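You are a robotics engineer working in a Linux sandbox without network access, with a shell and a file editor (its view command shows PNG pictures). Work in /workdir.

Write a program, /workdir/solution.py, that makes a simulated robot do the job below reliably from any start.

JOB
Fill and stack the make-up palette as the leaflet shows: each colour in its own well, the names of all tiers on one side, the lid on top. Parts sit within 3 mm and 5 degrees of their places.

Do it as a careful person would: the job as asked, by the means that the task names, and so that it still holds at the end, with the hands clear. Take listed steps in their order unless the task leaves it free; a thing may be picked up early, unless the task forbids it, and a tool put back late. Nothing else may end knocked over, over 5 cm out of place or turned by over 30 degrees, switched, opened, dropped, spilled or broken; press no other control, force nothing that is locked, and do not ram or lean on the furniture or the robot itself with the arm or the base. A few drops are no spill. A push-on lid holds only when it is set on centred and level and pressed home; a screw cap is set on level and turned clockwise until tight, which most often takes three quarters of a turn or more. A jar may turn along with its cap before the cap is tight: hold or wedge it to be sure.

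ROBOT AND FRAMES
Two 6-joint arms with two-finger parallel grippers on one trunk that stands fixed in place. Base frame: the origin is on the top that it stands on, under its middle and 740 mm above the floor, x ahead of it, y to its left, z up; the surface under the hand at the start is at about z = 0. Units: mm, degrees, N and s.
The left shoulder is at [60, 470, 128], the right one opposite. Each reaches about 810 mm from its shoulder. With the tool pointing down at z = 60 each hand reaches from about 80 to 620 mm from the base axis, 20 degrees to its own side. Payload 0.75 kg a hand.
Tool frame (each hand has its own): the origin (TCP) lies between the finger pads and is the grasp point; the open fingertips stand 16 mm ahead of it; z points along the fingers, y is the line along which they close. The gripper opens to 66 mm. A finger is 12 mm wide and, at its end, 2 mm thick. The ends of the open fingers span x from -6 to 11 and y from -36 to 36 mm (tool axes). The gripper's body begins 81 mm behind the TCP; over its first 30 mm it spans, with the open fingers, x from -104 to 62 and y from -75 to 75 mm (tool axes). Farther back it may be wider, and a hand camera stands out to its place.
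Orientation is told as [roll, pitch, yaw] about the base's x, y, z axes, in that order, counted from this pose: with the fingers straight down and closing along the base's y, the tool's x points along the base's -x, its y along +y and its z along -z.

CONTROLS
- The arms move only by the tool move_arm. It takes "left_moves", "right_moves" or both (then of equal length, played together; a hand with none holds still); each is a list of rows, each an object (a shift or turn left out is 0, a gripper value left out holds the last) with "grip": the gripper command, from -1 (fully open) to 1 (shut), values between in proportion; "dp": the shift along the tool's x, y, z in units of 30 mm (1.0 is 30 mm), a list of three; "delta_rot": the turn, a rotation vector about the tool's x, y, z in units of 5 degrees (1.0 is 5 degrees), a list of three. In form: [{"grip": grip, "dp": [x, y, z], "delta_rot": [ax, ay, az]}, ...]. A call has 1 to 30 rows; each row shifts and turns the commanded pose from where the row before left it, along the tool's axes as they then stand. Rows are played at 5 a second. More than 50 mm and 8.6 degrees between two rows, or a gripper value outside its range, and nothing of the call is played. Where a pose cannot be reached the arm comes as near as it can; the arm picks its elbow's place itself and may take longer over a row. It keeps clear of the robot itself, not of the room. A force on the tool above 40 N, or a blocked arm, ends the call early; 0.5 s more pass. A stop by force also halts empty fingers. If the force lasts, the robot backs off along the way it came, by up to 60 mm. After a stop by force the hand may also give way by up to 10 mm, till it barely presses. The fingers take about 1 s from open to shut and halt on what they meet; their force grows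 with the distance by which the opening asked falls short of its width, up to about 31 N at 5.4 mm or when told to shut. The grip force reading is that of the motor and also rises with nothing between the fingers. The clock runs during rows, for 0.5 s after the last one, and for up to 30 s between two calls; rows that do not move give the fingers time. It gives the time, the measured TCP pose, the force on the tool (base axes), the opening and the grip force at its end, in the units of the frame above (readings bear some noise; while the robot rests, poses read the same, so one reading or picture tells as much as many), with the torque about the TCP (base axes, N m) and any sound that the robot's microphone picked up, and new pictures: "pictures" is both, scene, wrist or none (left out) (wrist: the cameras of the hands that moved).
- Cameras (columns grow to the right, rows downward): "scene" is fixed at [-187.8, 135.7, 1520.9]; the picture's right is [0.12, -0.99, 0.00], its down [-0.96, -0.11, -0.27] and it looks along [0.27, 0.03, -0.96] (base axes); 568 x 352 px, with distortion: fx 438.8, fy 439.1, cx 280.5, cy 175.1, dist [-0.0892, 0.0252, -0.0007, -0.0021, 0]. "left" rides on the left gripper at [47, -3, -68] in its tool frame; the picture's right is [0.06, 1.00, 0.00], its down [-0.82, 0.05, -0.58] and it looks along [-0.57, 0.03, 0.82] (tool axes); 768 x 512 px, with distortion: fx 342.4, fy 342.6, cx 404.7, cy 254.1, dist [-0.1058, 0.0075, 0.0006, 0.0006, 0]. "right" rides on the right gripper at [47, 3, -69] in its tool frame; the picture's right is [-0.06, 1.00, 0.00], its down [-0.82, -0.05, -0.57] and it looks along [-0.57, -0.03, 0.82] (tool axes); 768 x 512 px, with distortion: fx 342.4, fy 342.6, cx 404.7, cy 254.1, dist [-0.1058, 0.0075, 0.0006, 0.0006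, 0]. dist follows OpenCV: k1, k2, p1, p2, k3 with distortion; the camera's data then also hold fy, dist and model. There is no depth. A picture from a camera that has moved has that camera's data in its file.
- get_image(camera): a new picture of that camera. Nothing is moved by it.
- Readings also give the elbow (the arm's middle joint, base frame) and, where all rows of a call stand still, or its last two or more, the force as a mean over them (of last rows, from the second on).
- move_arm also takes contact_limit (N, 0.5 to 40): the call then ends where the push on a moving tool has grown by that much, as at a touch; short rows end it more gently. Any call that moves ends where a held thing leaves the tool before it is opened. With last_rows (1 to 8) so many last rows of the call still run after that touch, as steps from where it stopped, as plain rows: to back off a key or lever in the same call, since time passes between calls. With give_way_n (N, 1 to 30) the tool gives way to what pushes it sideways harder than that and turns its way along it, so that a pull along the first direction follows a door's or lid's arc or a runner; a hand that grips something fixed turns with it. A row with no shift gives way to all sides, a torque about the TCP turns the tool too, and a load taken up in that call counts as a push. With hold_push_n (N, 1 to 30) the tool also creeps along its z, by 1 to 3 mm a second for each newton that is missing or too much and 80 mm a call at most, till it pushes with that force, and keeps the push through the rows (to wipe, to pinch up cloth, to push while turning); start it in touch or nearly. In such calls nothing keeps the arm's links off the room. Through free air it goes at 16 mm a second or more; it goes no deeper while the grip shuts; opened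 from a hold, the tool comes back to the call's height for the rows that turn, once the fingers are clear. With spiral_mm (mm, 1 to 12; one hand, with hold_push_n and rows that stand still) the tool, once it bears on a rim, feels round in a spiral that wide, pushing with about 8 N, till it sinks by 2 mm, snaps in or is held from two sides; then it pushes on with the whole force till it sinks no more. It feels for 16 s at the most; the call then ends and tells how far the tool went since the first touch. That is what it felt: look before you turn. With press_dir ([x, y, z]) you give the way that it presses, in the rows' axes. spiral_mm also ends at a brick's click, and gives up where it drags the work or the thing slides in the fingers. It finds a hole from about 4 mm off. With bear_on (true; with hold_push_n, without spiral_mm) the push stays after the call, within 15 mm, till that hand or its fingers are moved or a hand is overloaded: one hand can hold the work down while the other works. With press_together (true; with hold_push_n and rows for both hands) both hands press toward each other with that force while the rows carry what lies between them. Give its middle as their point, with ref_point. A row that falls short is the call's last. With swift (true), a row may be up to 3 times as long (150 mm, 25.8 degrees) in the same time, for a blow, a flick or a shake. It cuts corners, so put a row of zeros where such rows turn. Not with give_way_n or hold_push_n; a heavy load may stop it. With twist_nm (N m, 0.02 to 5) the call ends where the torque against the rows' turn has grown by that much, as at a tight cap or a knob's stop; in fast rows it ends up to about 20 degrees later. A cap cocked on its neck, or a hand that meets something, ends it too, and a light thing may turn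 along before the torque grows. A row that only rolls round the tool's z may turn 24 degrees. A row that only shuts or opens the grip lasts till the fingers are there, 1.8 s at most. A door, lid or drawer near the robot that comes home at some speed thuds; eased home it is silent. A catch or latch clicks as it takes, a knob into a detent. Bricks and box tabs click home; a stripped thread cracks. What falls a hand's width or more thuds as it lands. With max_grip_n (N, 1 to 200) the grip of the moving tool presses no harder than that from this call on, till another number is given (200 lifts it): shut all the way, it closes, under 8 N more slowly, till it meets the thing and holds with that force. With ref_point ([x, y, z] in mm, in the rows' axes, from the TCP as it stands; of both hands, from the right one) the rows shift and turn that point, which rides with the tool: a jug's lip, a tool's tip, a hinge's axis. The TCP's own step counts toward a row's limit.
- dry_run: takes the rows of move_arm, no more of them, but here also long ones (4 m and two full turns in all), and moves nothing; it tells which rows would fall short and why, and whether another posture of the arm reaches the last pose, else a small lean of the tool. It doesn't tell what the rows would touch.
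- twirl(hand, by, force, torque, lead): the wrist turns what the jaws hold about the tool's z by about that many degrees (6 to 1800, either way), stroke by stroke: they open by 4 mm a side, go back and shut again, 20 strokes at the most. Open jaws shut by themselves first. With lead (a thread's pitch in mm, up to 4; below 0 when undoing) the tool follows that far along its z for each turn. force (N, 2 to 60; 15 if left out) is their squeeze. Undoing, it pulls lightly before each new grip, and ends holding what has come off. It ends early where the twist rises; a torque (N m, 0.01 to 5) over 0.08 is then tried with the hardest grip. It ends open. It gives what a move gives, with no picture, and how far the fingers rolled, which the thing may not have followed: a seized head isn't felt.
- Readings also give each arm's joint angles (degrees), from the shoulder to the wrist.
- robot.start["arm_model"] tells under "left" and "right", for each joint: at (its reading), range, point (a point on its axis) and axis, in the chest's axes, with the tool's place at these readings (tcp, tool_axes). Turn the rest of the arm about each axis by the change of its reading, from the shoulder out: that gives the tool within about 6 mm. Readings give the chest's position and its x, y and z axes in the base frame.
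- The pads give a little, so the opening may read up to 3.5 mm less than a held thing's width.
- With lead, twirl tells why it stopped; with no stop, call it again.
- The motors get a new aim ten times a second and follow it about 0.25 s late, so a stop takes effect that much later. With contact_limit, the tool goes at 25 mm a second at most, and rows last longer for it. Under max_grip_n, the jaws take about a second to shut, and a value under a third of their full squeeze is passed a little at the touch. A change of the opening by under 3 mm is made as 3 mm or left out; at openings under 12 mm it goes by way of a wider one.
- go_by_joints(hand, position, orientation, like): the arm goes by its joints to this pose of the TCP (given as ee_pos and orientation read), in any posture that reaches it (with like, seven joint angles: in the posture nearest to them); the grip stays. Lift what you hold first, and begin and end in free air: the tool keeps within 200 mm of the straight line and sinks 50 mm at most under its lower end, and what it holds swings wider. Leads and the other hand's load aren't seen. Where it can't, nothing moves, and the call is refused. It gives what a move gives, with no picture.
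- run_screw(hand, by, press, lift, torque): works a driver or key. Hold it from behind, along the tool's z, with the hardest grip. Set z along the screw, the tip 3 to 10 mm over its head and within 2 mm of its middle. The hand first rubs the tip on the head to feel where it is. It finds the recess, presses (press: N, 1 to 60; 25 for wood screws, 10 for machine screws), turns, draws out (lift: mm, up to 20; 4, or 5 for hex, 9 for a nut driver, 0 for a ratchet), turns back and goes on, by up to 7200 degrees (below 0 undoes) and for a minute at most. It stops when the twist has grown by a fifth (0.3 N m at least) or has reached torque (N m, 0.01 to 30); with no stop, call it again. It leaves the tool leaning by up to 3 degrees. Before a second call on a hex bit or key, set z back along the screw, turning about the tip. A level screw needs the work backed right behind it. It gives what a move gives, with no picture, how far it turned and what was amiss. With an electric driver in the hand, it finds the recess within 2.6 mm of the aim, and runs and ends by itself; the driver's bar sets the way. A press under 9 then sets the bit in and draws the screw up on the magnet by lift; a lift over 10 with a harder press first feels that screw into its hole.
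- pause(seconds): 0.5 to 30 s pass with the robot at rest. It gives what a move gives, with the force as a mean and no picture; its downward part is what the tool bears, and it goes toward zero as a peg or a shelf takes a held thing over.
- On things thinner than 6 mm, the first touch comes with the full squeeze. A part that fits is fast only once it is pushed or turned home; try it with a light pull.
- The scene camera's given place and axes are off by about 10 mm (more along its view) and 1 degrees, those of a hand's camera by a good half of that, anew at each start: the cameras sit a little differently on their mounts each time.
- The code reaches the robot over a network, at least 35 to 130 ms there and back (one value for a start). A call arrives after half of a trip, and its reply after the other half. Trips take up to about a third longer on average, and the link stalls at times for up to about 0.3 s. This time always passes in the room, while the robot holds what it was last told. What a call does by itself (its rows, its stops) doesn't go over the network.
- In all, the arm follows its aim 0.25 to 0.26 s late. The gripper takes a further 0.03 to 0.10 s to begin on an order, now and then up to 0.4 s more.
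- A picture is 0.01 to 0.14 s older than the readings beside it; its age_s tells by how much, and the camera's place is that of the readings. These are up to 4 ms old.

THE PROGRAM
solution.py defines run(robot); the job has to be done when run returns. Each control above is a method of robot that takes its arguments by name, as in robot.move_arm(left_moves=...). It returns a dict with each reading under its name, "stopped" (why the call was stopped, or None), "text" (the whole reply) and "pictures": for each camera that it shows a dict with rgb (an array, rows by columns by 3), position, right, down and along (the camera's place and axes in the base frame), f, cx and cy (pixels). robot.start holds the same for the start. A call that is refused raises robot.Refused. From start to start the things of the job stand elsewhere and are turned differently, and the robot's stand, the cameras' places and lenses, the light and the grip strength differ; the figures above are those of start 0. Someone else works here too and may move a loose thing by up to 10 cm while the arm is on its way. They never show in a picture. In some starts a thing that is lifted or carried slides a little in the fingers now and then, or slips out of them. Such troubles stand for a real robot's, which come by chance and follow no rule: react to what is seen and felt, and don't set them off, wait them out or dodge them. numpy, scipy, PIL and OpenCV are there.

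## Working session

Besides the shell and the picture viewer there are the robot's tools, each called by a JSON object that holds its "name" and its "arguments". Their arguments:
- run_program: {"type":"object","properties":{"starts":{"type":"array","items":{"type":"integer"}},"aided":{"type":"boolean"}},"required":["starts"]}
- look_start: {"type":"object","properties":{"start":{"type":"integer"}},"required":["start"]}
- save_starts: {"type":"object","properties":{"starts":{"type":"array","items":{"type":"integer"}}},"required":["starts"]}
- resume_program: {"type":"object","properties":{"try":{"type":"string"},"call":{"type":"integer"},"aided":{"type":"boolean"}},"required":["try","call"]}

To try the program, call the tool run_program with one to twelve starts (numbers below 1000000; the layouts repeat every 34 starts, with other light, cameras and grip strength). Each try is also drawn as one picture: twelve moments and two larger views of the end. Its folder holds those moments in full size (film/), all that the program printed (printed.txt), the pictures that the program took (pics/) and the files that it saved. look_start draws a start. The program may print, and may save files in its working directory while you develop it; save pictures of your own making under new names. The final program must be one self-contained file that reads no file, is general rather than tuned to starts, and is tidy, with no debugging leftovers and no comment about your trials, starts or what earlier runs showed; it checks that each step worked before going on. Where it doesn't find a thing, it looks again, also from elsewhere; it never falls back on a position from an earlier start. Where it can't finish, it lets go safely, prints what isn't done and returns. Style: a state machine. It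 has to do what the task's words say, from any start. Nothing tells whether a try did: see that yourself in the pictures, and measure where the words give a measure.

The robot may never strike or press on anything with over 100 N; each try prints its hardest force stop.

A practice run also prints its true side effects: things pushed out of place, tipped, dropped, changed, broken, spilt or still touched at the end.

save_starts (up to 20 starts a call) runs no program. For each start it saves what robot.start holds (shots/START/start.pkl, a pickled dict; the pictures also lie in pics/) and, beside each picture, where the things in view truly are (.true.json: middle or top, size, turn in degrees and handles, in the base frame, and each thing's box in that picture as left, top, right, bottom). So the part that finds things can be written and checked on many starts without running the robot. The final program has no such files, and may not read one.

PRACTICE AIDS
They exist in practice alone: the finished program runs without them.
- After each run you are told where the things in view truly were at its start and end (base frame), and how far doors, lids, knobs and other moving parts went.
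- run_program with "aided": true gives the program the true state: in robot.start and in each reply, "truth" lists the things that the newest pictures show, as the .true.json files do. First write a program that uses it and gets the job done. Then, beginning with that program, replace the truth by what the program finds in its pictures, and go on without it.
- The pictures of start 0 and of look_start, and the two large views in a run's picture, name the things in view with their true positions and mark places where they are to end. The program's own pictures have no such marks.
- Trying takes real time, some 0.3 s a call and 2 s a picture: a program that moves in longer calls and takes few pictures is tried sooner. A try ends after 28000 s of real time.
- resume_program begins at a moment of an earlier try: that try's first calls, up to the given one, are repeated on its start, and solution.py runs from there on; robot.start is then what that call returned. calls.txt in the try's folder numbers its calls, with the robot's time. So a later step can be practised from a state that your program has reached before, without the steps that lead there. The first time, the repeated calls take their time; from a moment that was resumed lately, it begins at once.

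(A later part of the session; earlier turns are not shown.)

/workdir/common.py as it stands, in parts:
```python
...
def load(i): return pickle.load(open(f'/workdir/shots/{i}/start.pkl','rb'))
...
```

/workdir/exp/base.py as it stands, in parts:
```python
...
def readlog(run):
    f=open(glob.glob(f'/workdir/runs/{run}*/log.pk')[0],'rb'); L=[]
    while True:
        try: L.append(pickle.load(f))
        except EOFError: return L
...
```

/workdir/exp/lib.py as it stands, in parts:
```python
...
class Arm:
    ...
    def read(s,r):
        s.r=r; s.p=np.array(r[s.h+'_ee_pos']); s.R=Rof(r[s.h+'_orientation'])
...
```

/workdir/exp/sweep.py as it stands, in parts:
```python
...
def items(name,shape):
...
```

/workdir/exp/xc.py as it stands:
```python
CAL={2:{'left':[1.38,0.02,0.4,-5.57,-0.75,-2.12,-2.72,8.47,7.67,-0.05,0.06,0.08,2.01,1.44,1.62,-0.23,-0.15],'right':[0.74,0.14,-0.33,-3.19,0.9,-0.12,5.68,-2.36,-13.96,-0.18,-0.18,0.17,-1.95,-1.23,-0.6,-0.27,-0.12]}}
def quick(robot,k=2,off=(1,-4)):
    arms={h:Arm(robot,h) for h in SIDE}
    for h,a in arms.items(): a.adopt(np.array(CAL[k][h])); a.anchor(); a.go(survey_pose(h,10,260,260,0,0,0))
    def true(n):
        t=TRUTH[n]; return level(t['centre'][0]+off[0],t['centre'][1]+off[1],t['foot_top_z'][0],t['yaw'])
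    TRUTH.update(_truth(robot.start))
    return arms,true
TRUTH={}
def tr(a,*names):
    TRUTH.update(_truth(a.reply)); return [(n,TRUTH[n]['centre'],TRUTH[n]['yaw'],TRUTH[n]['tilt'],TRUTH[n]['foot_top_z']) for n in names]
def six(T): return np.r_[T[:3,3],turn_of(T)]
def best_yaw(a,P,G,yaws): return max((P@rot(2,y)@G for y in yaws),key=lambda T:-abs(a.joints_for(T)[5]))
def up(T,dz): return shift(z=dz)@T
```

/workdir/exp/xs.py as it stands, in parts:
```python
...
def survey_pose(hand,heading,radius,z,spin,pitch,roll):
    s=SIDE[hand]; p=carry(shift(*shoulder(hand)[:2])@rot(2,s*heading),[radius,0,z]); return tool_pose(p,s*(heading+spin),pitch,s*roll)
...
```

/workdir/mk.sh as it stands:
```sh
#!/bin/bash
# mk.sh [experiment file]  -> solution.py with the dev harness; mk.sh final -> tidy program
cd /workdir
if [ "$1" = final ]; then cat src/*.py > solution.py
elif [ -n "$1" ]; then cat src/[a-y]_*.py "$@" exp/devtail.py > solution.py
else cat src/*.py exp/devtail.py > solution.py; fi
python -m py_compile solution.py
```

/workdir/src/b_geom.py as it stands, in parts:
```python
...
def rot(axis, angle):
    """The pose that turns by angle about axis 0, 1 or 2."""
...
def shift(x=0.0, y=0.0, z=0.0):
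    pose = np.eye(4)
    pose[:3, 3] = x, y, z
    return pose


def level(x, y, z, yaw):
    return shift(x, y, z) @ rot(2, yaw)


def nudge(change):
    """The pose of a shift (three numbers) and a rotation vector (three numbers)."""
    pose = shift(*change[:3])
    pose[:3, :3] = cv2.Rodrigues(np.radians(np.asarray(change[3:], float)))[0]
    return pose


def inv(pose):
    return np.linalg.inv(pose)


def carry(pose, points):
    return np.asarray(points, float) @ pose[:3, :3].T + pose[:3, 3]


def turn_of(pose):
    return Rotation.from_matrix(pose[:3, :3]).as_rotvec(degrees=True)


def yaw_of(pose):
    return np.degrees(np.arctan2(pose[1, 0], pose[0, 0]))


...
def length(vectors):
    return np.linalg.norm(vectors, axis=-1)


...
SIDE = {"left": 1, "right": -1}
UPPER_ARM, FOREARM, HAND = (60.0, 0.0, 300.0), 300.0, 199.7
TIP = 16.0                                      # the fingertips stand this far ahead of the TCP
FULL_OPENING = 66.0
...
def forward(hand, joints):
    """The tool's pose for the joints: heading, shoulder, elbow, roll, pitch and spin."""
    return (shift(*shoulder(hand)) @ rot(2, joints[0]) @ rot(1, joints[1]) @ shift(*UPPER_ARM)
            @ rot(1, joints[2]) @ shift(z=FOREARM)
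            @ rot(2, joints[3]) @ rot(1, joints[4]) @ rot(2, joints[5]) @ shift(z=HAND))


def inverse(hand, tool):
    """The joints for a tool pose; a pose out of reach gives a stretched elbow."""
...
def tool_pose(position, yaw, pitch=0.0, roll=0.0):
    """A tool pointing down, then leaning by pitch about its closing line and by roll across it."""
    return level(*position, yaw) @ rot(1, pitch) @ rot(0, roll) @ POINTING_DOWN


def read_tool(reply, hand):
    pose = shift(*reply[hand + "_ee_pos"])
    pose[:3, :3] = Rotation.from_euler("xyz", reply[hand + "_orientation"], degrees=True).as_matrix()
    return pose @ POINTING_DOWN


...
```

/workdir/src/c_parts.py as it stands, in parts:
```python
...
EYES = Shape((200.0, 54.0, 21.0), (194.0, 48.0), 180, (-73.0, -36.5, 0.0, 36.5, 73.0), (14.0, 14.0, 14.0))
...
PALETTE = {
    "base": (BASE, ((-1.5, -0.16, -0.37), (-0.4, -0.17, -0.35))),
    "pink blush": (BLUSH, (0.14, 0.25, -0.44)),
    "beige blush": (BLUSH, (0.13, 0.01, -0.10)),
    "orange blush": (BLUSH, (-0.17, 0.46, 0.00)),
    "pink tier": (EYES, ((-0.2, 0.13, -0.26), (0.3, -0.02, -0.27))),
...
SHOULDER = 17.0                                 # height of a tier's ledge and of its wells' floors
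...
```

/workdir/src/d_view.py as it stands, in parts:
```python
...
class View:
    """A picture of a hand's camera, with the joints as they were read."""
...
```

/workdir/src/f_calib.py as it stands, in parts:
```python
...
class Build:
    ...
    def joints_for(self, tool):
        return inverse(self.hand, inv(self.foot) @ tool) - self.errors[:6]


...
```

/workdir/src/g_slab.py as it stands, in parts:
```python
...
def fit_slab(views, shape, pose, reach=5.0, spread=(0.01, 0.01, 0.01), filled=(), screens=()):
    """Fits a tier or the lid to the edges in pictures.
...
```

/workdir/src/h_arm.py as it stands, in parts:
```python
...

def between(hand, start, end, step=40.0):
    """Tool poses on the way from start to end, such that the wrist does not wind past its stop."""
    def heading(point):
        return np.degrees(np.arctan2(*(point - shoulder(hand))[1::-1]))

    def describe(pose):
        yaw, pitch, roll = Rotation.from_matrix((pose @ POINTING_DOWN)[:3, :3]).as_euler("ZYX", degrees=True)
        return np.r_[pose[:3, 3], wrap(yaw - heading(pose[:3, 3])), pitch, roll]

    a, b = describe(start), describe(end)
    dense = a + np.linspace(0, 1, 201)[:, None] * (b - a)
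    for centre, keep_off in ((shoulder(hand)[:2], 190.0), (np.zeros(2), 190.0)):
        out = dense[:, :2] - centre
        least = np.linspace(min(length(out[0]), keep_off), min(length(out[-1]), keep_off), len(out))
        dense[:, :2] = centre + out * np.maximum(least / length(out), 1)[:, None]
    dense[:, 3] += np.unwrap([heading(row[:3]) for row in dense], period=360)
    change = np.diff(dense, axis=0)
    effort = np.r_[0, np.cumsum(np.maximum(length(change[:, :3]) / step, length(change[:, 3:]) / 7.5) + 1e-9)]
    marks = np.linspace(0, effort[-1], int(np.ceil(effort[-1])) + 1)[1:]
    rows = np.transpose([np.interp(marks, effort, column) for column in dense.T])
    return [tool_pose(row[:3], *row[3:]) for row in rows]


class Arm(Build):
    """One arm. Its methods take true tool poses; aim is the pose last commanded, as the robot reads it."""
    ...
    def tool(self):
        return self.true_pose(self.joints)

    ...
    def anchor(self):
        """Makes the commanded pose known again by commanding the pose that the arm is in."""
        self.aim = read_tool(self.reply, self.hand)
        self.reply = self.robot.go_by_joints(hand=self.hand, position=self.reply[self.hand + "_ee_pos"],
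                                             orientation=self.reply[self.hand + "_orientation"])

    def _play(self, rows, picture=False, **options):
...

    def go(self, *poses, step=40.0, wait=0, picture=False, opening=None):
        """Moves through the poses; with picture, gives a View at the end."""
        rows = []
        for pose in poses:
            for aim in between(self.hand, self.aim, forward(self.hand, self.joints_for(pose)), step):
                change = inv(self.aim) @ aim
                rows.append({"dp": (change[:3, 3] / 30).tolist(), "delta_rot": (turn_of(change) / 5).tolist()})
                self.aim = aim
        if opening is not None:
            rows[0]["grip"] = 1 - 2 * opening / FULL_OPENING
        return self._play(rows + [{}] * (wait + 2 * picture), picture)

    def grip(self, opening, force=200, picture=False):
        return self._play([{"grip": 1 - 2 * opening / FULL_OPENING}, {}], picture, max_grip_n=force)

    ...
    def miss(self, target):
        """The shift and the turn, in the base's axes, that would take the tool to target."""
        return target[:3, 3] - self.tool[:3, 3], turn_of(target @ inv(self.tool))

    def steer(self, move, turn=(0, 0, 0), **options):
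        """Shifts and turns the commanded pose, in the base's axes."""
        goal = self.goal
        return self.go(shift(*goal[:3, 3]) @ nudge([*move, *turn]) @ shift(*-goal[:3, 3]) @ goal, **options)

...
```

```bash
cd /workdir/exp; cat plt.py; cat > t15.py <<'E'
from base import *
D=[]
for run in sys.argv[1:]:
  for f in glob.glob(f'/workdir/runs/{run}*/log.pk'):
    L=readlog(f.split('/')[-2]); aim={}; prev={}
    for i,(n,k,r) in enumerate(L):
      if 'refused' in r or 'left_ee_pos' not in r: continue
      for h in SIDE:
        T=read_tool(r,h); q=inverse(h,T)
        if n=='go_by_joints' and k['hand']==h: aim[h]=read_tool({h+'_ee_pos':k['position'],h+'_orientation':k['orientation']},h)
        if n=='move_arm' and h+'_moves' in k and h in aim:
          path=[inverse(h,aim[h])]; idle=0
          for row in k[h+'_moves']:
            aim[h]=aim[h]@nudge([*np.array(row.get('dp',[0,0,0]))*30,*np.array(row.get('delta_rot',[0,0,0]))*5])
            if 'dp' in row or 'delta_rot' in row: path.append(inverse(h,aim[h])); idle=0
            else: idle+=1
          if r['stopped']: aim[h]=T
          elif len(path)>1: D.append((f.split('/')[-2],h,i,q,path[-1]-q,q-prev[h],path[-1]-path[-2],len(path)-1,idle,T[2,3],path[-1]-path[max(-3,-len(path))]))
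        prev[h]=q
pickle.dump(D,open('../v/edges.pkl','wb')); print(len(D))
from collections import Counter; print(Counter((d[0],d[1]) for d in D))
E
python t15.py 005 006 007 008 009 011
```

```text
import numpy as np, cv2
def plot(series,w=500,h=330,title=''):
    im=np.full((h,w,3),255,np.uint8); X=np.concatenate([s[0] for s in series]); Y=np.concatenate([s[1] for s in series])
    x0,x1,y0,y1=X.min(),X.max()+1e-9,Y.min(),Y.max()+1e-9
    for s,col in zip(series,[(200,0,0),(0,0,220),(0,150,0),(150,0,150),(0,150,150),(0,0,0)]*3):
        P=np.c_[40+(np.array(s[0])-x0)/(x1-x0)*(w-50),h-25-(np.array(s[1])-y0)/(y1-y0)*(h-45)].astype(int)
        if len(s)<3: cv2.polylines(im,[P],False,col,1)
        for p in P: cv2.circle(im,tuple(map(int,p)),2,col,-1)
    for t,p in ((f'{title}',(60,14)),(f'{y1:.2f}',(0,24)),(f'{y0:.2f}',(0,h-25)),(f'{x0:.2f}',(40,h-5)),(f'{x1:.2f}',(w-50,h-5))): cv2.putText(im,t,p,0,0.42,(0,0,0))
    return im
508
Counter({('011_start2', 'left'): 277, ('009_start2', 'left'): 175, ('009_start2', 'right'): 55, ('011_start2', 'right'): 1})
```

```bash
cd /workdir/exp; ls ../runs/*/ | head -60; cat settle_eval.py; sed -n 1,73p sweep.py | cut -c1-220
```

```text
../runs/002_start1/:
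pics

../runs/004_start0/:
calls.txt
film
film.png
log.pkl
obs.pkl
pics
printed.txt
solution.py

../runs/005_start0/:
calls.txt
film
film.png
log.pkl
obs.pkl
pics
printed.txt
solution.py

../runs/006_start1/:
calls.txt
film
film.png
log.pkl
obs.pkl
out.txt
pics
printed.txt
solution.py

../runs/006_start4/:
calls.txt
film
film.png
log.pkl
obs.pkl
out.txt
pics
printed.txt
solution.py

../runs/007_start1/:
calls.txt
film
film.png
log.pkl
out.txt
pics
printed.txt
solution.py

../runs/008_start1/:
calls.txt
film
film.png
log.pkl
import sys; sys.path.insert(0,'/workdir')
from common import *
res=sum([pickle.load(open(r+'/res.pkl','rb')) for r in sys.argv[1:]],[])
for m in sorted({r['mode'] for r in res}):
    S=[r for r in res if r['mode']==m]
    rt=lambda r,v: [v[:2]@r['rad'], v[0]*r['rad'][1]-v[1]*r['rad'][0], v[2]]
    E=np.array([rt(r,r['end']) for r in S]); H0=np.array([rt(r,r['hist'][0]) for r in S]); H1=np.array([rt(r,r['hist'][-1]) for r in S])
    print('mode',m,'its',[len(r['hist']) for r in S]); print('  first',H0.mean(0),H0.std(0),'last',H1.mean(0),H1.std(0)); print('  end',E.mean(0),E.std(0),abs(E-E.mean(0)).max(0),'rot',np.array([r['rot'] for r in S]).std(0))
import sys; sys.path.insert(0,'/workdir')
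from common import *
from exp.kin import *
from scipy.optimize import minimize
def fingermask(V,h):
    ims=np.array([v['rgb'].max(2) for v in V if v['hand']==h and v['width']>65]); m=(np.percentile(ims,80,axis=0)<105).astype(np.uint8)
    return cv2.dilate(m,np.ones((13,13)))
def prep(v,mask):
    im=cv2.GaussianBlur(np.sqrt(v['rgb'].astype(np.float32)+8),(0,0),0.6)
    v['gx']=cv2.Sobel(im,-1,1,0,ksize=1); v['gy']=cv2.Sobel(im,-1,0,1,ksize=1); v['free']=(1-mask).astype(np.float32)
def pj(v,P):
    Q=(P-v['position'])@Rc(v); x=Q[:,:2]/np.maximum(Q[:,2:],1); r2=(x*x).sum(1,keepdims=True); k=v['dist']
    xy=x[:,:1]*x[:,1:]; x=x*(1+k[0]*r2+k[1]*r2*r2)+np.c_[2*k[2]*xy+k[3]*(r2+2*x[:,:1]**2),k[2]*(r2+2*x[:,1:]**2)+2*k[3]*xy]
    return x*[v['f'],v['fy']]+[v['cx'],v['cy']]
def score(v,P,T):
    a=pj(v,P); t=pj(v,P+T*0.1)-a; t/=np.linalg.norm(t,axis=1,keepdims=True)+1e-9; a=a.astype(np.float32).clip(-50,2000)
    S=lambda im: cv2.remap(im,a[None,:,0].copy(),a[None,:,1].copy(),cv2.INTER_CUBIC)[0]
    g=np.linalg.norm(S(v['gx'])*-t[:,1:]+S(v['gy'])*t[:,:1],axis=1); w=(S(v['free'])>0.9)*(np.linalg.norm(P-v['position'],axis=1)<170)
    return np.sqrt(g+0.05)*w,w
def rect(a,b,z,cx=0,which='xy',m=5):
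    P=[];T=[]
    for s in (-1,1):
        if 'y' in which:
            x=np.linspace(-a+m,a-m,int(a/2)+2); P.append(np.c_[x+cx,x*0+s*b,x*0+z]); T.append(np.tile([s*-1.,0,0],(len(x),1)))
        if 'x' in which:
            y=np.linspace(-b+m,b-m,int(b/2)+2); P.append(np.c_[y*0+s*a+cx,y,y*0+z]); T.append(np.tile([0,s*1.,0],(len(y),1)))
    return np.vstack(P),np.vstack(T)
def circ(r,z,cx):
    a=np.linspace(0,2*np.pi,32,endpoint=False); return np.c_[cx+r*np.cos(a),r*np.sin(a),a*0+z],np.c_[-np.sin(a),np.cos(a),a*0]
def cat(l): return np.vstack([x[0] for x in l]),np.vstack([x[1] for x in l])
def place(M,x):
    R=rz(x[3]); return M[0]@R.T+x[:3],M[1]@R.T
def items(name,shape):
    out=[]
    for f in ('v0','v1','v4'):
        V=pickle.load(open(f'v/{f}.pkl','rb')); masks={h:fingermask(V,h) for h in ('left','right')}
        for v in V:
            t=[t for t in v['truth'] if t['name']==name]
            if not t or v['width']<65: continue
            x=np.r_[t[0]['centre'][:2],0,t[0]['yaw']]; prep(v,masks[v['hand']]); s,w=score(v,*place(shape,x))
            if w.mean()<0.25: continue
            f=lambda d: -score(v,*place(shape,x+d))[0].sum()+(d**2).sum()*0.3
            o=minimize(f,np.zeros(4),method='Nelder-Mead',options=dict(initial_simplex=np.vstack([np.zeros(4),np.eye(4)*0.6]),xatol=0.03,fatol=0.05))
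            out.append((v,x+o.x))
    return out
def sweep(I,fn,U,Z,title):
    M=np.zeros((len(Z),len(U)))
    for i,z in enumerate(Z):
        for j,u in enumerate(U):
            S=fn(u,z); n=d=0
            for v,x in I: s,w=score(v,*place(S,x)); n+=s.sum(); d+=w.sum()
            M[i,j]=n/max(d,1)
    mx=cv2.dilate(M,np.ones((5,5))); pk=sorted([(round(M[i,j],2),round(U[j],2),round(Z[i],2)) for i,j in zip(*np.nonzero(M==mx))],reverse=True)[:6]
    print(title,[tuple(map(float,p)) for p in pk])
    im=cv2.applyColorMap(((M-M.min())/np.ptp(M)*255).astype(np.uint8)[::-1],cv2.COLORMAP_JET); im=cv2.resize(im,(300,400),interpolation=cv2.INTER_NEAREST)
    cv2.putText(im,f'{title} {U[0]}..{U[-1]:.0f} z{Z[0]}..{Z[-1]:.0f}',(2,12),0,0.42,(255,255,255)); return im
if __name__=='__main__':
    ims=[]; Z=np.arange(12,23.1,0.25)
    for name in sys.argv[1:]:
        base=name=='palette base'
        sh=[rect(100,27,18),rect(96,23,21)]+([rect(25,16,20,c) for c in (-60,0,60)] if base else [circ(14.5,20,c*36) for c in range(-2,3)])
        I=items(name,cat(sh)); print(name,len(I),np.array([x[2] for v,x in I]).mean(),np.array([x[2] for v,x in I]).std())
        ims.append(sweep(I,lambda u,z:rect(95,u,z,which='y'),np.arange(21,29,.25),Z,'side'))
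        ims.append(sweep(I,lambda u,z:rect(u,22,z,which='x'),np.arange(94,102,.25),Z,'end'))
        if base:
            ims.append(sweep(I,lambda u,z:cat([rect(25,u,z,c,'y') for c in (-60,0,60)]),np.arange(13,20,.25),Z,'well y'))
            ims.append(sweep(I,lambda u,z:rect(u,15,z,0,'x'),np.arange(22,38,.25),Z,'well x'))
            ims.append(sweep(I,lambda u,z:rect(u,15,z,0,'x'),np.arange(80,90,.25),Z,'well out'))
        else:
            ims.append(sweep(I,lambda u,z:circ(u,z,0),np.arange(12,18,.25),Z,'well r'))
            ims.append(sweep(I,lambda u,z:cat([circ(14.5,z,c*u) for c in (-2,-1,1,2)]),np.arange(33,39,.25),Z,'pitch'))
            ims.append(ims[-1]*0)
    montage(ims,5,f'v/sw_{sys.argv[1][:4]}.png',rot=False)
```

```bash
cd /workdir; cat > exp/x3.py <<'E'
def goq(a,*qs):
    rows=[]
    for q in qs:
        T=forward(a.hand,q); c=inv(a.aim)@T; a.aim=T; rows.append({"dp":(c[:3,3]/30).tolist(),"delta_rot":(turn_of(c)/5).tolist()})
    a._play(rows)
def run(robot):
    rng=np.random.default_rng(int(abs(robot.start['left_ee_pos'][0])*10)); D=[]
    arms={h:Arm(robot,h) for h in SIDE}
    for h,a in arms.items(): a.anchor(); a.go(survey_pose(h,10,260,260,0,0,0))
    for h,a in arms.items():
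        for r,pitch in ((200,0),(280,0),(360,0),(440,0),(500,0),(560,0),(600,-20),(660,-35)):
            T=survey_pose(h,rng.uniform(-70,-55) if r>430 else rng.uniform(-50,0),r,110,rng.uniform(-120,120) if pitch==0 else 0,pitch,0); a.go(T); q0=inverse(h,T)
            for k in range(3):
                s=rng.choice([-1,1],6)*np.array([2,3,2.5,2,2.5,2])
                for sg in (1,-1):
                    goq(a,q0-sg*s/2,q0-sg*s,q0-sg*s,q0-sg*s*0.6,q0-sg*s*0.2,q0+sg*s*0.2); q=a.joints
                    D.append((h,r,q,inverse(h,a.aim)-q,np.sign(sg*s)))
                    goq(a,q0)
        a.go(survey_pose(h,10,260,260,0,0,0))
    _pickle.dump(D,open('D.pk','wb'))
E
./mk.sh exp/xs.py exp/x3.py
```

```text
(no output)
```

{"name": "run_program", "arguments": {"starts": [2,5,9], "aided": true}}

```text
start 2: the program ran to its end; ended at 318 s after 214 calls; force stops 0; side effects: none; picture: runs/012_start2/film.png
truly, at the start (base frame, mm): palette base middle [353.0, 26.0, 11.0], turned 88.0 degrees; pink blush pan middle [520.0, 47.0, 5.0], turned -70.0 degrees; beige blush pan middle [497.0, 189.0, 5.0], turned -72.0 degrees; orange blush pan middle [517.0, 378.0, 5.0], turned 25.0 degrees; pink palette tier middle [202.0, 276.0, 11.0], turned -25.0 degrees; cream eyeshadow pan middle [279.0, 116.0, 6.0], turned 38.0 degrees; yellow eyeshadow pan middle [613.0, -223.0, 6.0], turned -86.0 degrees; orange eyeshadow pan middle [422.0, 258.0, 6.0], turned 84.0 degrees; red eyeshadow pan middle [196.0, -17.0, 6.0], turned 63.0 degrees; brown eyeshadow pan middle [424.0, 210.0, 6.0], turned 170.0 degrees; teal palette tier middle [355.0, 310.0, 11.0], turned -90.0 degrees; silver eyeshadow pan middle [505.0, -136.0, 6.0], turned 39.0 degrees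; green eyeshadow pan middle [430.0, -14.0, 6.0], turned 38.0 degrees; blue eyeshadow pan middle [477.0, 122.0, 6.0], turned 6.0 degrees; purple eyeshadow pan middle [481.0, 274.0, 6.0], turned -33.0 degrees; black eyeshadow pan middle [489.0, -48.0, 6.0], turned 62.0 degrees
truly, at the end (base frame, mm): palette base middle [353.0, 26.0, 11.0], turned 88.0 degrees; pink blush pan middle [520.0, 47.0, 5.0], turned -70.0 degrees; beige blush pan middle [497.0, 189.0, 5.0], turned -72.0 degrees; orange blush pan middle [517.0, 378.0, 5.0], turned 25.0 degrees; pink palette tier middle [202.0, 276.0, 11.0], turned -25.0 degrees; cream eyeshadow pan middle [279.0, 116.0, 6.0], turned 38.0 degrees; yellow eyeshadow pan middle [613.0, -223.0, 6.0], turned -86.0 degrees; orange eyeshadow pan middle [422.0, 258.0, 6.0], turned 84.0 degrees; red eyeshadow pan middle [196.0, -17.0, 6.0], turned 63.0 degrees; brown eyeshadow pan middle [424.0, 210.0, 6.0], turned 170.0 degrees; teal palette tier middle [355.0, 310.0, 11.0], turned -90.0 degrees; silver eyeshadow pan middle [505.0, -136.0, 6.0], turned 39.0 degrees; green eyeshadow pan middle [430.0, -14.0, 6.0], turned 38.0 degrees; blue eyeshadow pan middle [477.0, 122.0, 6.0], turned 6.0 degrees; purple eyeshadow pan middle [481.0, 274.0, 6.0], turned -33.0 degrees; black eyeshadow pan middle [489.0, -48.0, 6.0], turned 62.0 degrees
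calls 214 real 174

start 5: the program ran to its end; ended at 307 s after 214 calls; force stops 0; side effects: none; picture: runs/012_start5/film.png
truly, at the start (base frame, mm): palette base middle [311.0, -62.0, 11.0], turned -94.0 degrees; pink blush pan middle [497.0, -159.0, 5.0], turned 126.0 degrees; beige blush pan middle [439.0, -86.0, 5.0], turned -49.0 degrees; orange blush pan middle [526.0, 78.0, 5.0], turned 88.0 degrees; pink palette tier middle [237.0, 309.0, 11.0], turned 14.0 degrees; cream eyeshadow pan middle [335.0, 98.0, 6.0], turned 98.0 degrees; yellow eyeshadow pan middle [584.0, -361.0, 6.0], turned -49.0 degrees; orange eyeshadow pan middle [206.0, 114.0, 6.0], turned 78.0 degrees; red eyeshadow pan middle [358.0, -209.0, 6.0], turned 63.0 degrees; brown eyeshadow pan middle [504.0, 162.0, 6.0], turned 20.0 degrees; teal palette tier middle [398.0, 271.0, 11.0], turned 82.0 degrees; silver eyeshadow pan middle [246.0, -214.0, 6.0], turned 66.0 degrees; green eyeshadow pan middle [613.0, 200.0, 6.0], turned -24.0 degrees; blue eyeshadow pan middle [400.0, 89.0, 6.0], turned -90.0 degrees; purple eyeshadow pan middle [428.0, 8.0, 6.0], turned -88.0 degrees; black eyeshadow pan middle [122.0, -20.0, 6.0], turned 120.0 degrees
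truly, at the end (base frame, mm): palette base middle [311.0, -62.0, 11.0], turned -94.0 degrees; pink blush pan middle [497.0, -159.0, 5.0], turned 126.0 degrees; beige blush pan middle [439.0, -86.0, 5.0], turned -49.0 degrees; orange blush pan middle [526.0, 78.0, 5.0], turned 88.0 degrees; pink palette tier middle [237.0, 309.0, 11.0], turned 14.0 degrees; cream eyeshadow pan middle [335.0, 98.0, 6.0], turned 98.0 degrees; yellow eyeshadow pan middle [584.0, -361.0, 6.0], turned -49.0 degrees; orange eyeshadow pan middle [206.0, 114.0, 6.0], turned 78.0 degrees; red eyeshadow pan middle [358.0, -209.0, 6.0], turned 63.0 degrees; brown eyeshadow pan middle [504.0, 162.0, 6.0], turned 20.0 degrees; teal palette tier middle [398.0, 271.0, 11.0], turned 82.0 degrees; silver eyeshadow pan middle [246.0, -214.0, 6.0], turned 66.0 degrees; green eyeshadow pan middle [613.0, 200.0, 6.0], turned -24.0 degrees; blue eyeshadow pan middle [400.0, 89.0, 6.0], turned -90.0 degrees; purple eyeshadow pan middle [428.0, 8.0, 6.0], turned -88.0 degrees; black eyeshadow pan middle [122.0, -20.0, 6.0], turned 120.0 degrees
calls 214 real 168

start 9: the program ran to its end; ended at 316 s after 214 calls; force stops 0; side effects: none; picture: runs/012_start9/film.png
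truly, at the start (base frame, mm): palette base middle [299.0, 73.0, 11.0], turned -108.0 degrees; pink blush pan middle [576.0, 356.0, 5.0], turned 92.0 degrees; beige blush pan middle [454.0, 369.0, 5.0], turned -15.0 degrees; orange blush pan middle [249.0, 239.0, 5.0], turned -78.0 degrees; pink palette tier middle [207.0, 384.0, 11.0], turned -94.0 degrees; cream eyeshadow pan middle [77.0, 326.0, 6.0], turned 12.0 degrees; yellow eyeshadow pan middle [425.0, 26.0, 6.0], turned 125.0 degrees; orange eyeshadow pan middle [208.0, 111.0, 6.0], turned -27.0 degrees; red eyeshadow pan middle [154.0, 210.0, 6.0], turned 130.0 degrees; brown eyeshadow pan middle [364.0, -133.0, 6.0], turned 131.0 degrees; teal palette tier middle [308.0, 383.0, 11.0], turned -83.0 degrees; silver eyeshadow pan middle [439.0, -241.0, 6.0], turned 159.0 degrees; green eyeshadow pan middle [386.0, 322.0, 6.0], turned -167.0 degrees; blue eyeshadow pan middle [129.0, -154.0, 6.0], turned -86.0 degrees; purple eyeshadow pan middle [465.0, 113.0, 6.0], turned 75.0 degrees; black eyeshadow pan middle [445.0, -116.0, 6.0], turned 61.0 degrees
truly, at the end (base frame, mm): palette base middle [299.0, 73.0, 11.0], turned -108.0 degrees; pink blush pan middle [576.0, 356.0, 5.0], turned 92.0 degrees; beige blush pan middle [454.0, 369.0, 5.0], turned -15.0 degrees; orange blush pan middle [249.0, 239.0, 5.0], turned -78.0 degrees; pink palette tier middle [207.0, 384.0, 11.0], turned -94.0 degrees; cream eyeshadow pan middle [77.0, 326.0, 6.0], turned 12.0 degrees; yellow eyeshadow pan middle [425.0, 26.0, 6.0], turned 125.0 degrees; orange eyeshadow pan middle [208.0, 111.0, 6.0], turned -27.0 degrees; red eyeshadow pan middle [154.0, 210.0, 6.0], turned 130.0 degrees; brown eyeshadow pan middle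 [364.0, -133.0, 6.0], turned 131.0 degrees; teal palette tier middle [308.0, 383.0, 11.0], turned -83.0 degrees; silver eyeshadow pan middle [439.0, -241.0, 6.0], turned 159.0 degrees; green eyeshadow pan middle [386.0, 322.0, 6.0], turned -167.0 degrees; blue eyeshadow pan middle [129.0, -154.0, 6.0], turned -86.0 degrees; purple eyeshadow pan middle [465.0, 113.0, 6.0], turned 75.0 degrees; black eyeshadow pan middle [445.0, -116.0, 6.0], turned 61.0 degrees
calls 214 real 173
```

```bash
cd /workdir/exp; cat > t16.py <<'E'
from base import *
for s in (2,5,9):
    D=pickle.load(open(f'../runs/012_start{s}/D.pk','rb'))
    for h in SIDE:
        print(s,h)
        for r in (200,360,500,660):
            S=[d for d in D if d[0]==h and d[1]==r]; E=np.array([d[3] for d in S]); G=np.array([d[4] for d in S])
            up=np.array([E[G[:,j]>0,j].mean() for j in range(6)]); dn=np.array([E[G[:,j]<0,j].mean() for j in range(6)])
            sd=np.array([np.r_[E[G[:,j]>0,j]-up[j],E[G[:,j]<0,j]-dn[j]].std() for j in range(6)])
            print('  ',r,'+',up,'-',dn,'sd',sd)
E
python t16.py
```

```text
2 left
   200 + [0.19 0.23 0.15 0.1  0.25 0.11] - [-0.2  -1.   -0.78 -0.24 -0.34 -0.26] sd [0.19 0.08 0.13 0.14 0.14 0.25]
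   360 + [ 0.28 -0.    0.17  0.15  0.37  0.37] - [-0.07 -1.83 -0.87 -0.25 -0.27 -0.25] sd [0.07 0.1  0.1  0.09 0.15 0.17]
   500 + [ 0.32 -0.2   0.25  0.03  0.33  0.33] - [-0.01 -2.67 -0.8  -0.33 -0.52 -0.28] sd [0.04 0.14 0.22 0.05 0.16 0.05]
   660 + [ 0.15 -0.27 -0.    0.4  -0.02  0.12] - [ 0.01 -2.92 -0.93 -0.27 -0.22 -0.42] sd [0.05 0.19 0.43 0.17 0.25 0.26]
2 right
   200 + [0.17 0.14 0.19 0.15 0.18 0.11] - [-0.21 -1.08 -0.7  -0.23 -0.43 -0.28] sd [0.15 0.12 0.11 0.12 0.11 0.19]
   360 + [ 0.3  -0.02  0.    0.14  0.31  0.18] - [-0.12 -1.72 -0.81 -0.3  -0.21  0.03] sd [0.06 0.03 0.05 0.04 0.05 0.15]
   500 + [ 0.2  -0.47  0.51  0.18  0.04  0.24] - [-0.06 -2.62 -0.49 -0.14 -0.56 -0.21] sd [0.07 0.1  0.2  0.07 0.13 0.07]
   660 + [ 0.13 -0.5   0.23  0.42 -0.11 -0.1 ] - [-0.1  -3.02 -0.45 -0.23 -0.55  0.01] sd [0.03 0.07 0.15 0.12 0.14 0.14]
5 left
   200 + [0.29 0.29 0.06 0.21 0.26 0.25] - [-0.15 -1.3  -0.68 -0.23 -0.28 -0.24] sd [0.11 0.19 0.12 0.09 0.17 0.17]
   360 + [0.05 0.04 0.13 0.15 0.18 0.24] - [-0.07 -2.25 -0.62 -0.3  -0.29 -0.09] sd [0.06 0.14 0.13 0.15 0.14 0.21]
   500 + [ 0.14 -0.04 -0.02  0.19  0.19  0.22] - [-0.16 -2.71 -0.93 -0.4  -0.11 -0.23] sd [0.05 0.11 0.15 0.06 0.16 0.18]
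   660 + [ 0.16 -0.22 -0.07  0.16  0.23  0.32] - [-0.06 -3.27 -0.25 -0.38 -0.78 -0.27] sd [0.05 0.16 0.27 0.12 0.12 0.1 ]
5 right
   200 + [0.08 0.16 0.12 0.28 0.18 0.  ] - [-0.19 -1.19 -0.68 -0.14 -0.32 -0.15] sd [0.15 0.18 0.08 0.1  0.1  0.18]
   360 + [ 0.19 -0.07  0.17  0.33  0.29 -0.14] - [-0.24 -2.01 -0.74 -0.09 -0.35 -0.26] sd [0.07 0.07 0.04 0.13 0.12 0.05]
   500 + [ 0.22 -0.31  0.26  0.25  0.12  0.1 ] - [-0.14 -2.79 -0.66 -0.11 -0.32 -0.29] sd [0.04 0.07 0.16 0.08 0.14 0.19]
   660 + [ 0.14 -0.43  0.4   0.46  0.01 -0.01] - [-0.13 -3.25 -0.75 -0.12 -0.62 -0.23] sd [0.05 0.1  0.2  0.25 0.14 0.26]
9 left
   200 + [0.35 0.11 0.06 0.12 0.3  0.1 ] - [-0.2  -1.19 -0.79 -0.26 -0.24 -0.06] sd [0.24 0.13 0.08 0.11 0.1  0.19]
   360 + [ 0.18 -0.04  0.03  0.14  0.38 -0.08] - [-0.36 -1.88 -0.97 -0.02 -0.01 -0.36] sd [0.06 0.07 0.13 0.04 0.13 0.07]
   500 + [ 0.26 -0.05  0.08  0.15  0.3   0.23] - [-0.17 -2.52 -1.1  -0.15 -0.34 -0.34] sd [0.06 0.21 0.26 0.08 0.19 0.09]
   660 + [ 0.21  0.08 -0.61  0.2   0.56  0.26] - [-0.03 -2.47 -1.99 -0.21 -0.14 -0.4 ] sd [0.07 0.13 0.23 0.11 0.2  0.2 ]
9 right
   200 + [0.16 0.19 0.12 0.21 0.36 0.32] - [-0.01 -1.03 -0.81 -0.2  -0.31 -0.23] sd [0.25 0.12 0.12 0.09 0.11 0.29]
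   360 + [ 0.23 -0.05  0.3   0.19  0.2   0.19] - [-0.17 -1.91 -0.79 -0.22 -0.3  -0.33] sd [0.09 0.07 0.11 0.07 0.11 0.18]
   500 + [ 0.28 -0.32  0.5   0.25  0.33  0.3 ] - [-0.08 -2.85 -0.86 -0.11 -0.64 -0.29] sd [0.06 0.12 0.13 0.03 0.09 0.05]
   660 + [ 0.41 -0.4   0.07 -0.03 -0.08  0.46] - [-0.03 -3.21 -0.29 -0.2  -0.54 -0.08] sd [0.06 0.26 0.38 0.1  0.23 0.15]
```

```bash
cd /workdir; python - <<'E'
s=open('src/h_arm.py').read()
a=s.index('    def go(self'); b=s.index('    def grip(self')
s=s[:a]+'''    def _rows_to(self, command):
        """Rows that take the commanded pose to these joints."""
        start = inverse(self.hand, self.aim)
        change = inv(self.aim) @ forward(self.hand, command)
        count = int(max(length(change[:3, 3]) / 48, length(turn_of(change)) / 8.3)) + 1
        rows = []
        for joints in np.linspace(start, command, count + 1)[1:]:
            change, self.aim = inv(self.aim) @ forward(self.hand, joints), forward(self.hand, joints)
            rows.append({"dp": (change[:3, 3] / 30).tolist(), "delta_rot": (turn_of(change) / 5).tolist()})
        return rows

    def go(self, *poses, step=40.0, picture=False, opening=None):
        """Moves through the poses, leading each joint by its friction; with picture, gives a View."""
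        rows, joints = [], self.joints
        lead = inverse(self.hand, self.aim) - joints
        for start, end in zip((self.tool, *poses), poses):
            for pose in between(self.hand, start, end, step):
                before, joints = joints, self.joints_for(pose)
                lead = np.clip(lead + 6 * (joints - before), *friction(joints))
                rows += self._rows_to(joints + lead)
        if opening is not None:
            rows[0]["grip"] = 1 - 2 * opening / FULL_OPENING
        return self._play(rows + [{}] * (2 * picture), picture)

'''+s[b:]
a=s.index('    def steer(self')
s=s[:a]+'''    def steer(self, move, turn=(0, 0, 0), rows=1):
        """Shifts and turns the commanded pose, in the base's axes."""
        goal, steps = self.goal, []
        for share in np.arange(1, rows + 1) / rows:
            pose = shift(*goal[:3, 3]) @ nudge(share * np.r_[move, turn]) @ shift(*-goal[:3, 3]) @ goal
            steps += self._rows_to(self.joints_for(pose))
        self._play(steps)

    def settle(self, target, aside, askew, tries=8):
        """Works the tool sideways and down toward target; tells whether it came in line with it."""
        for _ in range(tries):
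            move, turn = self.miss(target)
            if length(move[:2]) < aside and move[2] > -2.0 and length(turn * [0.5, 0.5, 1]) < askew:
                return True
            self.steer([*0.7 * move[:2], min(0.6 * move[2], 0.0)], 0.6 * turn * (np.abs(turn) > askew / 3))
        return False
'''
s=s.replace('''def between(''','''def friction(joints):
    """By how much each joint's command has to lead it to move it backward, and forward."""
    reach = carry(rot(1, joints[1]) @ shift(*UPPER_ARM) @ rot(1, joints[2]), [0, 0, FOREARM])[0]
    return [-0.18, -0.0054 * reach, -0.78, -0.2, -0.33, -0.22], [0.18, 0.45 - 0.0013 * reach, 0.17, 0.2, 0.25, 0.22]


def between(''')
open('src/h_arm.py','w').write(s)
E
cat > exp/x4.py <<'E'
def six(T): return np.r_[T[:3,3],turn_of(T)]
def up(T,dz): return shift(z=dz)@T
def flat(P,z): return level(*P[:2,3],z,yaw_of(P))
def pick(a,name,P,yaw,tipz=5.0):
    sh=PALETTE[name][0]; G=tool_pose([0,0,tipz+TIP],yaw)@shift(-3.5); z0=P[2,3]
    v1=a.go(up(P@G,90),up(P@G,50),picture=True,opening=66); print(' go miss',*a.miss(up(P@G,50)))
    P,q,d=fit_slab([v1],sh,P,reach=6,spread=(1,.01,.01)); P1=P
    a.go(up(P@G,22)); n0=REC.n; ok=a.settle(up(P@G,20),1,1.5); a.steer([0,0,a.miss(P@G)[0][2]],rows=2)
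    print(' pick q',q,d,'z',P[2,3]-z0,'iters',REC.n-n0,'miss',*a.miss(P@G))
    v3=a.grip(0,force=20,picture=True); P3,q3,d3=fit_slab([v3],sh,v3.tool@shift(0,-carry(inv(v3.tool),P[:3,3])[1])@inv(v3.tool)@P,reach=4,spread=(1,1,1)); H=inv(v3.tool)@P3
    print(' closed',a.opening,a.reply[a.hand+'_grasp_force'],'q',q3,d3,'H',six(G@H),'call',REC.n)
    v=a.go(up(a.tool,50),picture=True); P4,q,d=fit_slab([v],sh,v.tool@H,reach=3,spread=(1,1,1)); H=inv(v.tool)@P4; print(' lifted H',six(G@H),q,d); return H
def place(a,name,H,T,tname,off):
    sh=PALETTE[name][0]; ts=PALETTE[tname][0]
    def target(T): return T@level(off[0],off[1],SHOULDER,off[2])@inv(H)
    V=[]
    for side in (-1,1):
        v=a.go(up(target(T),60)@shift(60,side*60),up(target(T),30)@shift(60,side*60),picture=True); V.append(v)
        T1,q,d=fit_slab([v],ts,T,reach=5,spread=(.7,.01,.01),screens=[(sh,v.tool@H)]); print(' side',six(inv(T)@T1),q,d)
    T=T1
    a.go(up(target(T),35),up(target(T),13)); n0=REC.n; a.settle(up(target(T),10),.5,.5); print(' settle',REC.n-n0,*a.miss(target(T)))
    a.steer([0,0,a.miss(target(T))[0][2]-1.5],rows=4); zs=[np.r_[a.miss(target(T))]]
    for i in range(3):
        if zs[-1][2]>-0.7: break
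        m,_=a.miss(target(T)); a.steer([*m[:2]*0.5,-2]); zs.append(np.r_[a.miss(target(T))])
    print(' down',*zs,'F',a.reply[a.hand+'_contact_force'],sep='\n   ')
    a.grip(66); v=a.go(up(a.tool,45),picture=True); P,q,d=fit_slab([v],sh,T@shift(z=SHOULDER),reach=5,spread=(3,2,2))
    print(' RESULT off',off,tr(a,name,tname),'seen',six(inv(T@shift(z=SHOULDER))@P),q,d,'call',REC.n)
    return P
def run(robot):
    arms,true=quick(robot); a=arms['left']; a.go(tool_pose([300,200,200],0),picture=True); tr(a)
    T=true('teal tier'); name='pink tier'; P=true(name); P=P@rot(2,180)
    v=a.go(up(T@tool_pose([0,0,38],0),40),picture=True); T,q,d=fit_slab([v],EYES,T,reach=6,spread=(1,.01,.01)); print('T',six(T),q,d)
    P=P@rot(2,180)
    for k,off in enumerate([(0,0,0),(1.5,0,0),(0,1.5,0),(0,0,0.8),(-2.5,0,0),(0,-2.5,0),(0,0,-1.5),(3.5,0,0),(0,3.5,0)]):
        print('trial',off); H=pick(a,name,P,0); P=place(a,name,H,T,'teal tier',off); T=flat(P,0); P=flat(P,P[2,3])
    a.go(up(a.tool,60))
    H=pick(a,'base',true('base')@rot(2,180),0); G=level(270,40,0,-80)@inv(H); a.go(up(G,50),up(G,10)); a.steer([0,0,a.miss(G)[0][2]],rows=3); a.grip(66); a.go(up(a.tool,100),picture=True)
E
./mk.sh exp/xs.py exp/xc.py exp/x4.py
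```

```text
(no output)
```

{"name": "run_program", "arguments": {"starts": [2], "aided": true}}

```text
start 2: the program ran to its end; ended at 229 s after 168 calls; force stops 0; side effects: none; picture: runs/013_start2/film.png
truly, at the start (base frame, mm): palette base middle [353.0, 26.0, 11.0], turned 88.0 degrees; pink blush pan middle [520.0, 47.0, 5.0], turned -70.0 degrees; beige blush pan middle [497.0, 189.0, 5.0], turned -72.0 degrees; orange blush pan middle [517.0, 378.0, 5.0], turned 25.0 degrees; pink palette tier middle [202.0, 276.0, 11.0], turned -25.0 degrees; cream eyeshadow pan middle [279.0, 116.0, 6.0], turned 38.0 degrees; yellow eyeshadow pan middle [613.0, -223.0, 6.0], turned -86.0 degrees; orange eyeshadow pan middle [422.0, 258.0, 6.0], turned 84.0 degrees; red eyeshadow pan middle [196.0, -17.0, 6.0], turned 63.0 degrees; brown eyeshadow pan middle [424.0, 210.0, 6.0], turned 170.0 degrees; teal palette tier middle [355.0, 310.0, 11.0], turned -90.0 degrees; silver eyeshadow pan middle [505.0, -136.0, 6.0], turned 39.0 degrees; green eyeshadow pan middle [430.0, -14.0, 6.0], turned 38.0 degrees; blue eyeshadow pan middle [477.0, 122.0, 6.0], turned 6.0 degrees; purple eyeshadow pan middle [481.0, 274.0, 6.0], turned -33.0 degrees; black eyeshadow pan middle [489.0, -48.0, 6.0], turned 62.0 degrees
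truly, at the end (base frame, mm): palette base middle [270.0, 45.0, 16.0], turned 100.0 degrees; pink blush pan middle [520.0, 47.0, 5.0], turned -70.0 degrees; beige blush pan middle [497.0, 189.0, 5.0], turned -72.0 degrees; orange blush pan middle [517.0, 378.0, 5.0], turned 25.0 degrees; pink palette tier middle [346.0, 312.0, 27.0], turned -91.0 degrees; cream eyeshadow pan middle [279.0, 115.0, 6.0], turned 38.0 degrees; yellow eyeshadow pan middle [613.0, -223.0, 6.0], turned -86.0 degrees; orange eyeshadow pan middle [422.0, 258.0, 6.0], turned 84.0 degrees; red eyeshadow pan middle [196.0, -17.0, 6.0], turned 63.0 degrees; brown eyeshadow pan middle [424.0, 210.0, 6.0], turned 170.0 degrees; teal palette tier middle [346.0, 313.0, 11.0], turned -90.0 degrees; silver eyeshadow pan middle [505.0, -136.0, 6.0], turned 39.0 degrees; green eyeshadow pan middle [430.0, -14.0, 6.0], turned 38.0 degrees; blue eyeshadow pan middle [477.0, 122.0, 6.0], turned 6.0 degrees; purple eyeshadow pan middle [481.0, 274.0, 6.0], turned -33.0 degrees; black eyeshadow pan middle [489.0, -48.0, 6.0], turned 62.0 degrees
calls 168 real 213
 0.45 0.77] [-0.11  0.08  0.13]
 closed 53.8 17.7 q 0.7145132857750099 [0.12 0.12 0.13 0.51 0.13 0.07] H [-0.48  0.03  1.82 -0.23  0.1   0.3 ] call 163
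 lifted H [-0.28 -0.01  1.75 -0.32 -0.53  0.23] 0.682280006490725 [0.13 0.12 0.13 0.52 0.14 0.07]
```

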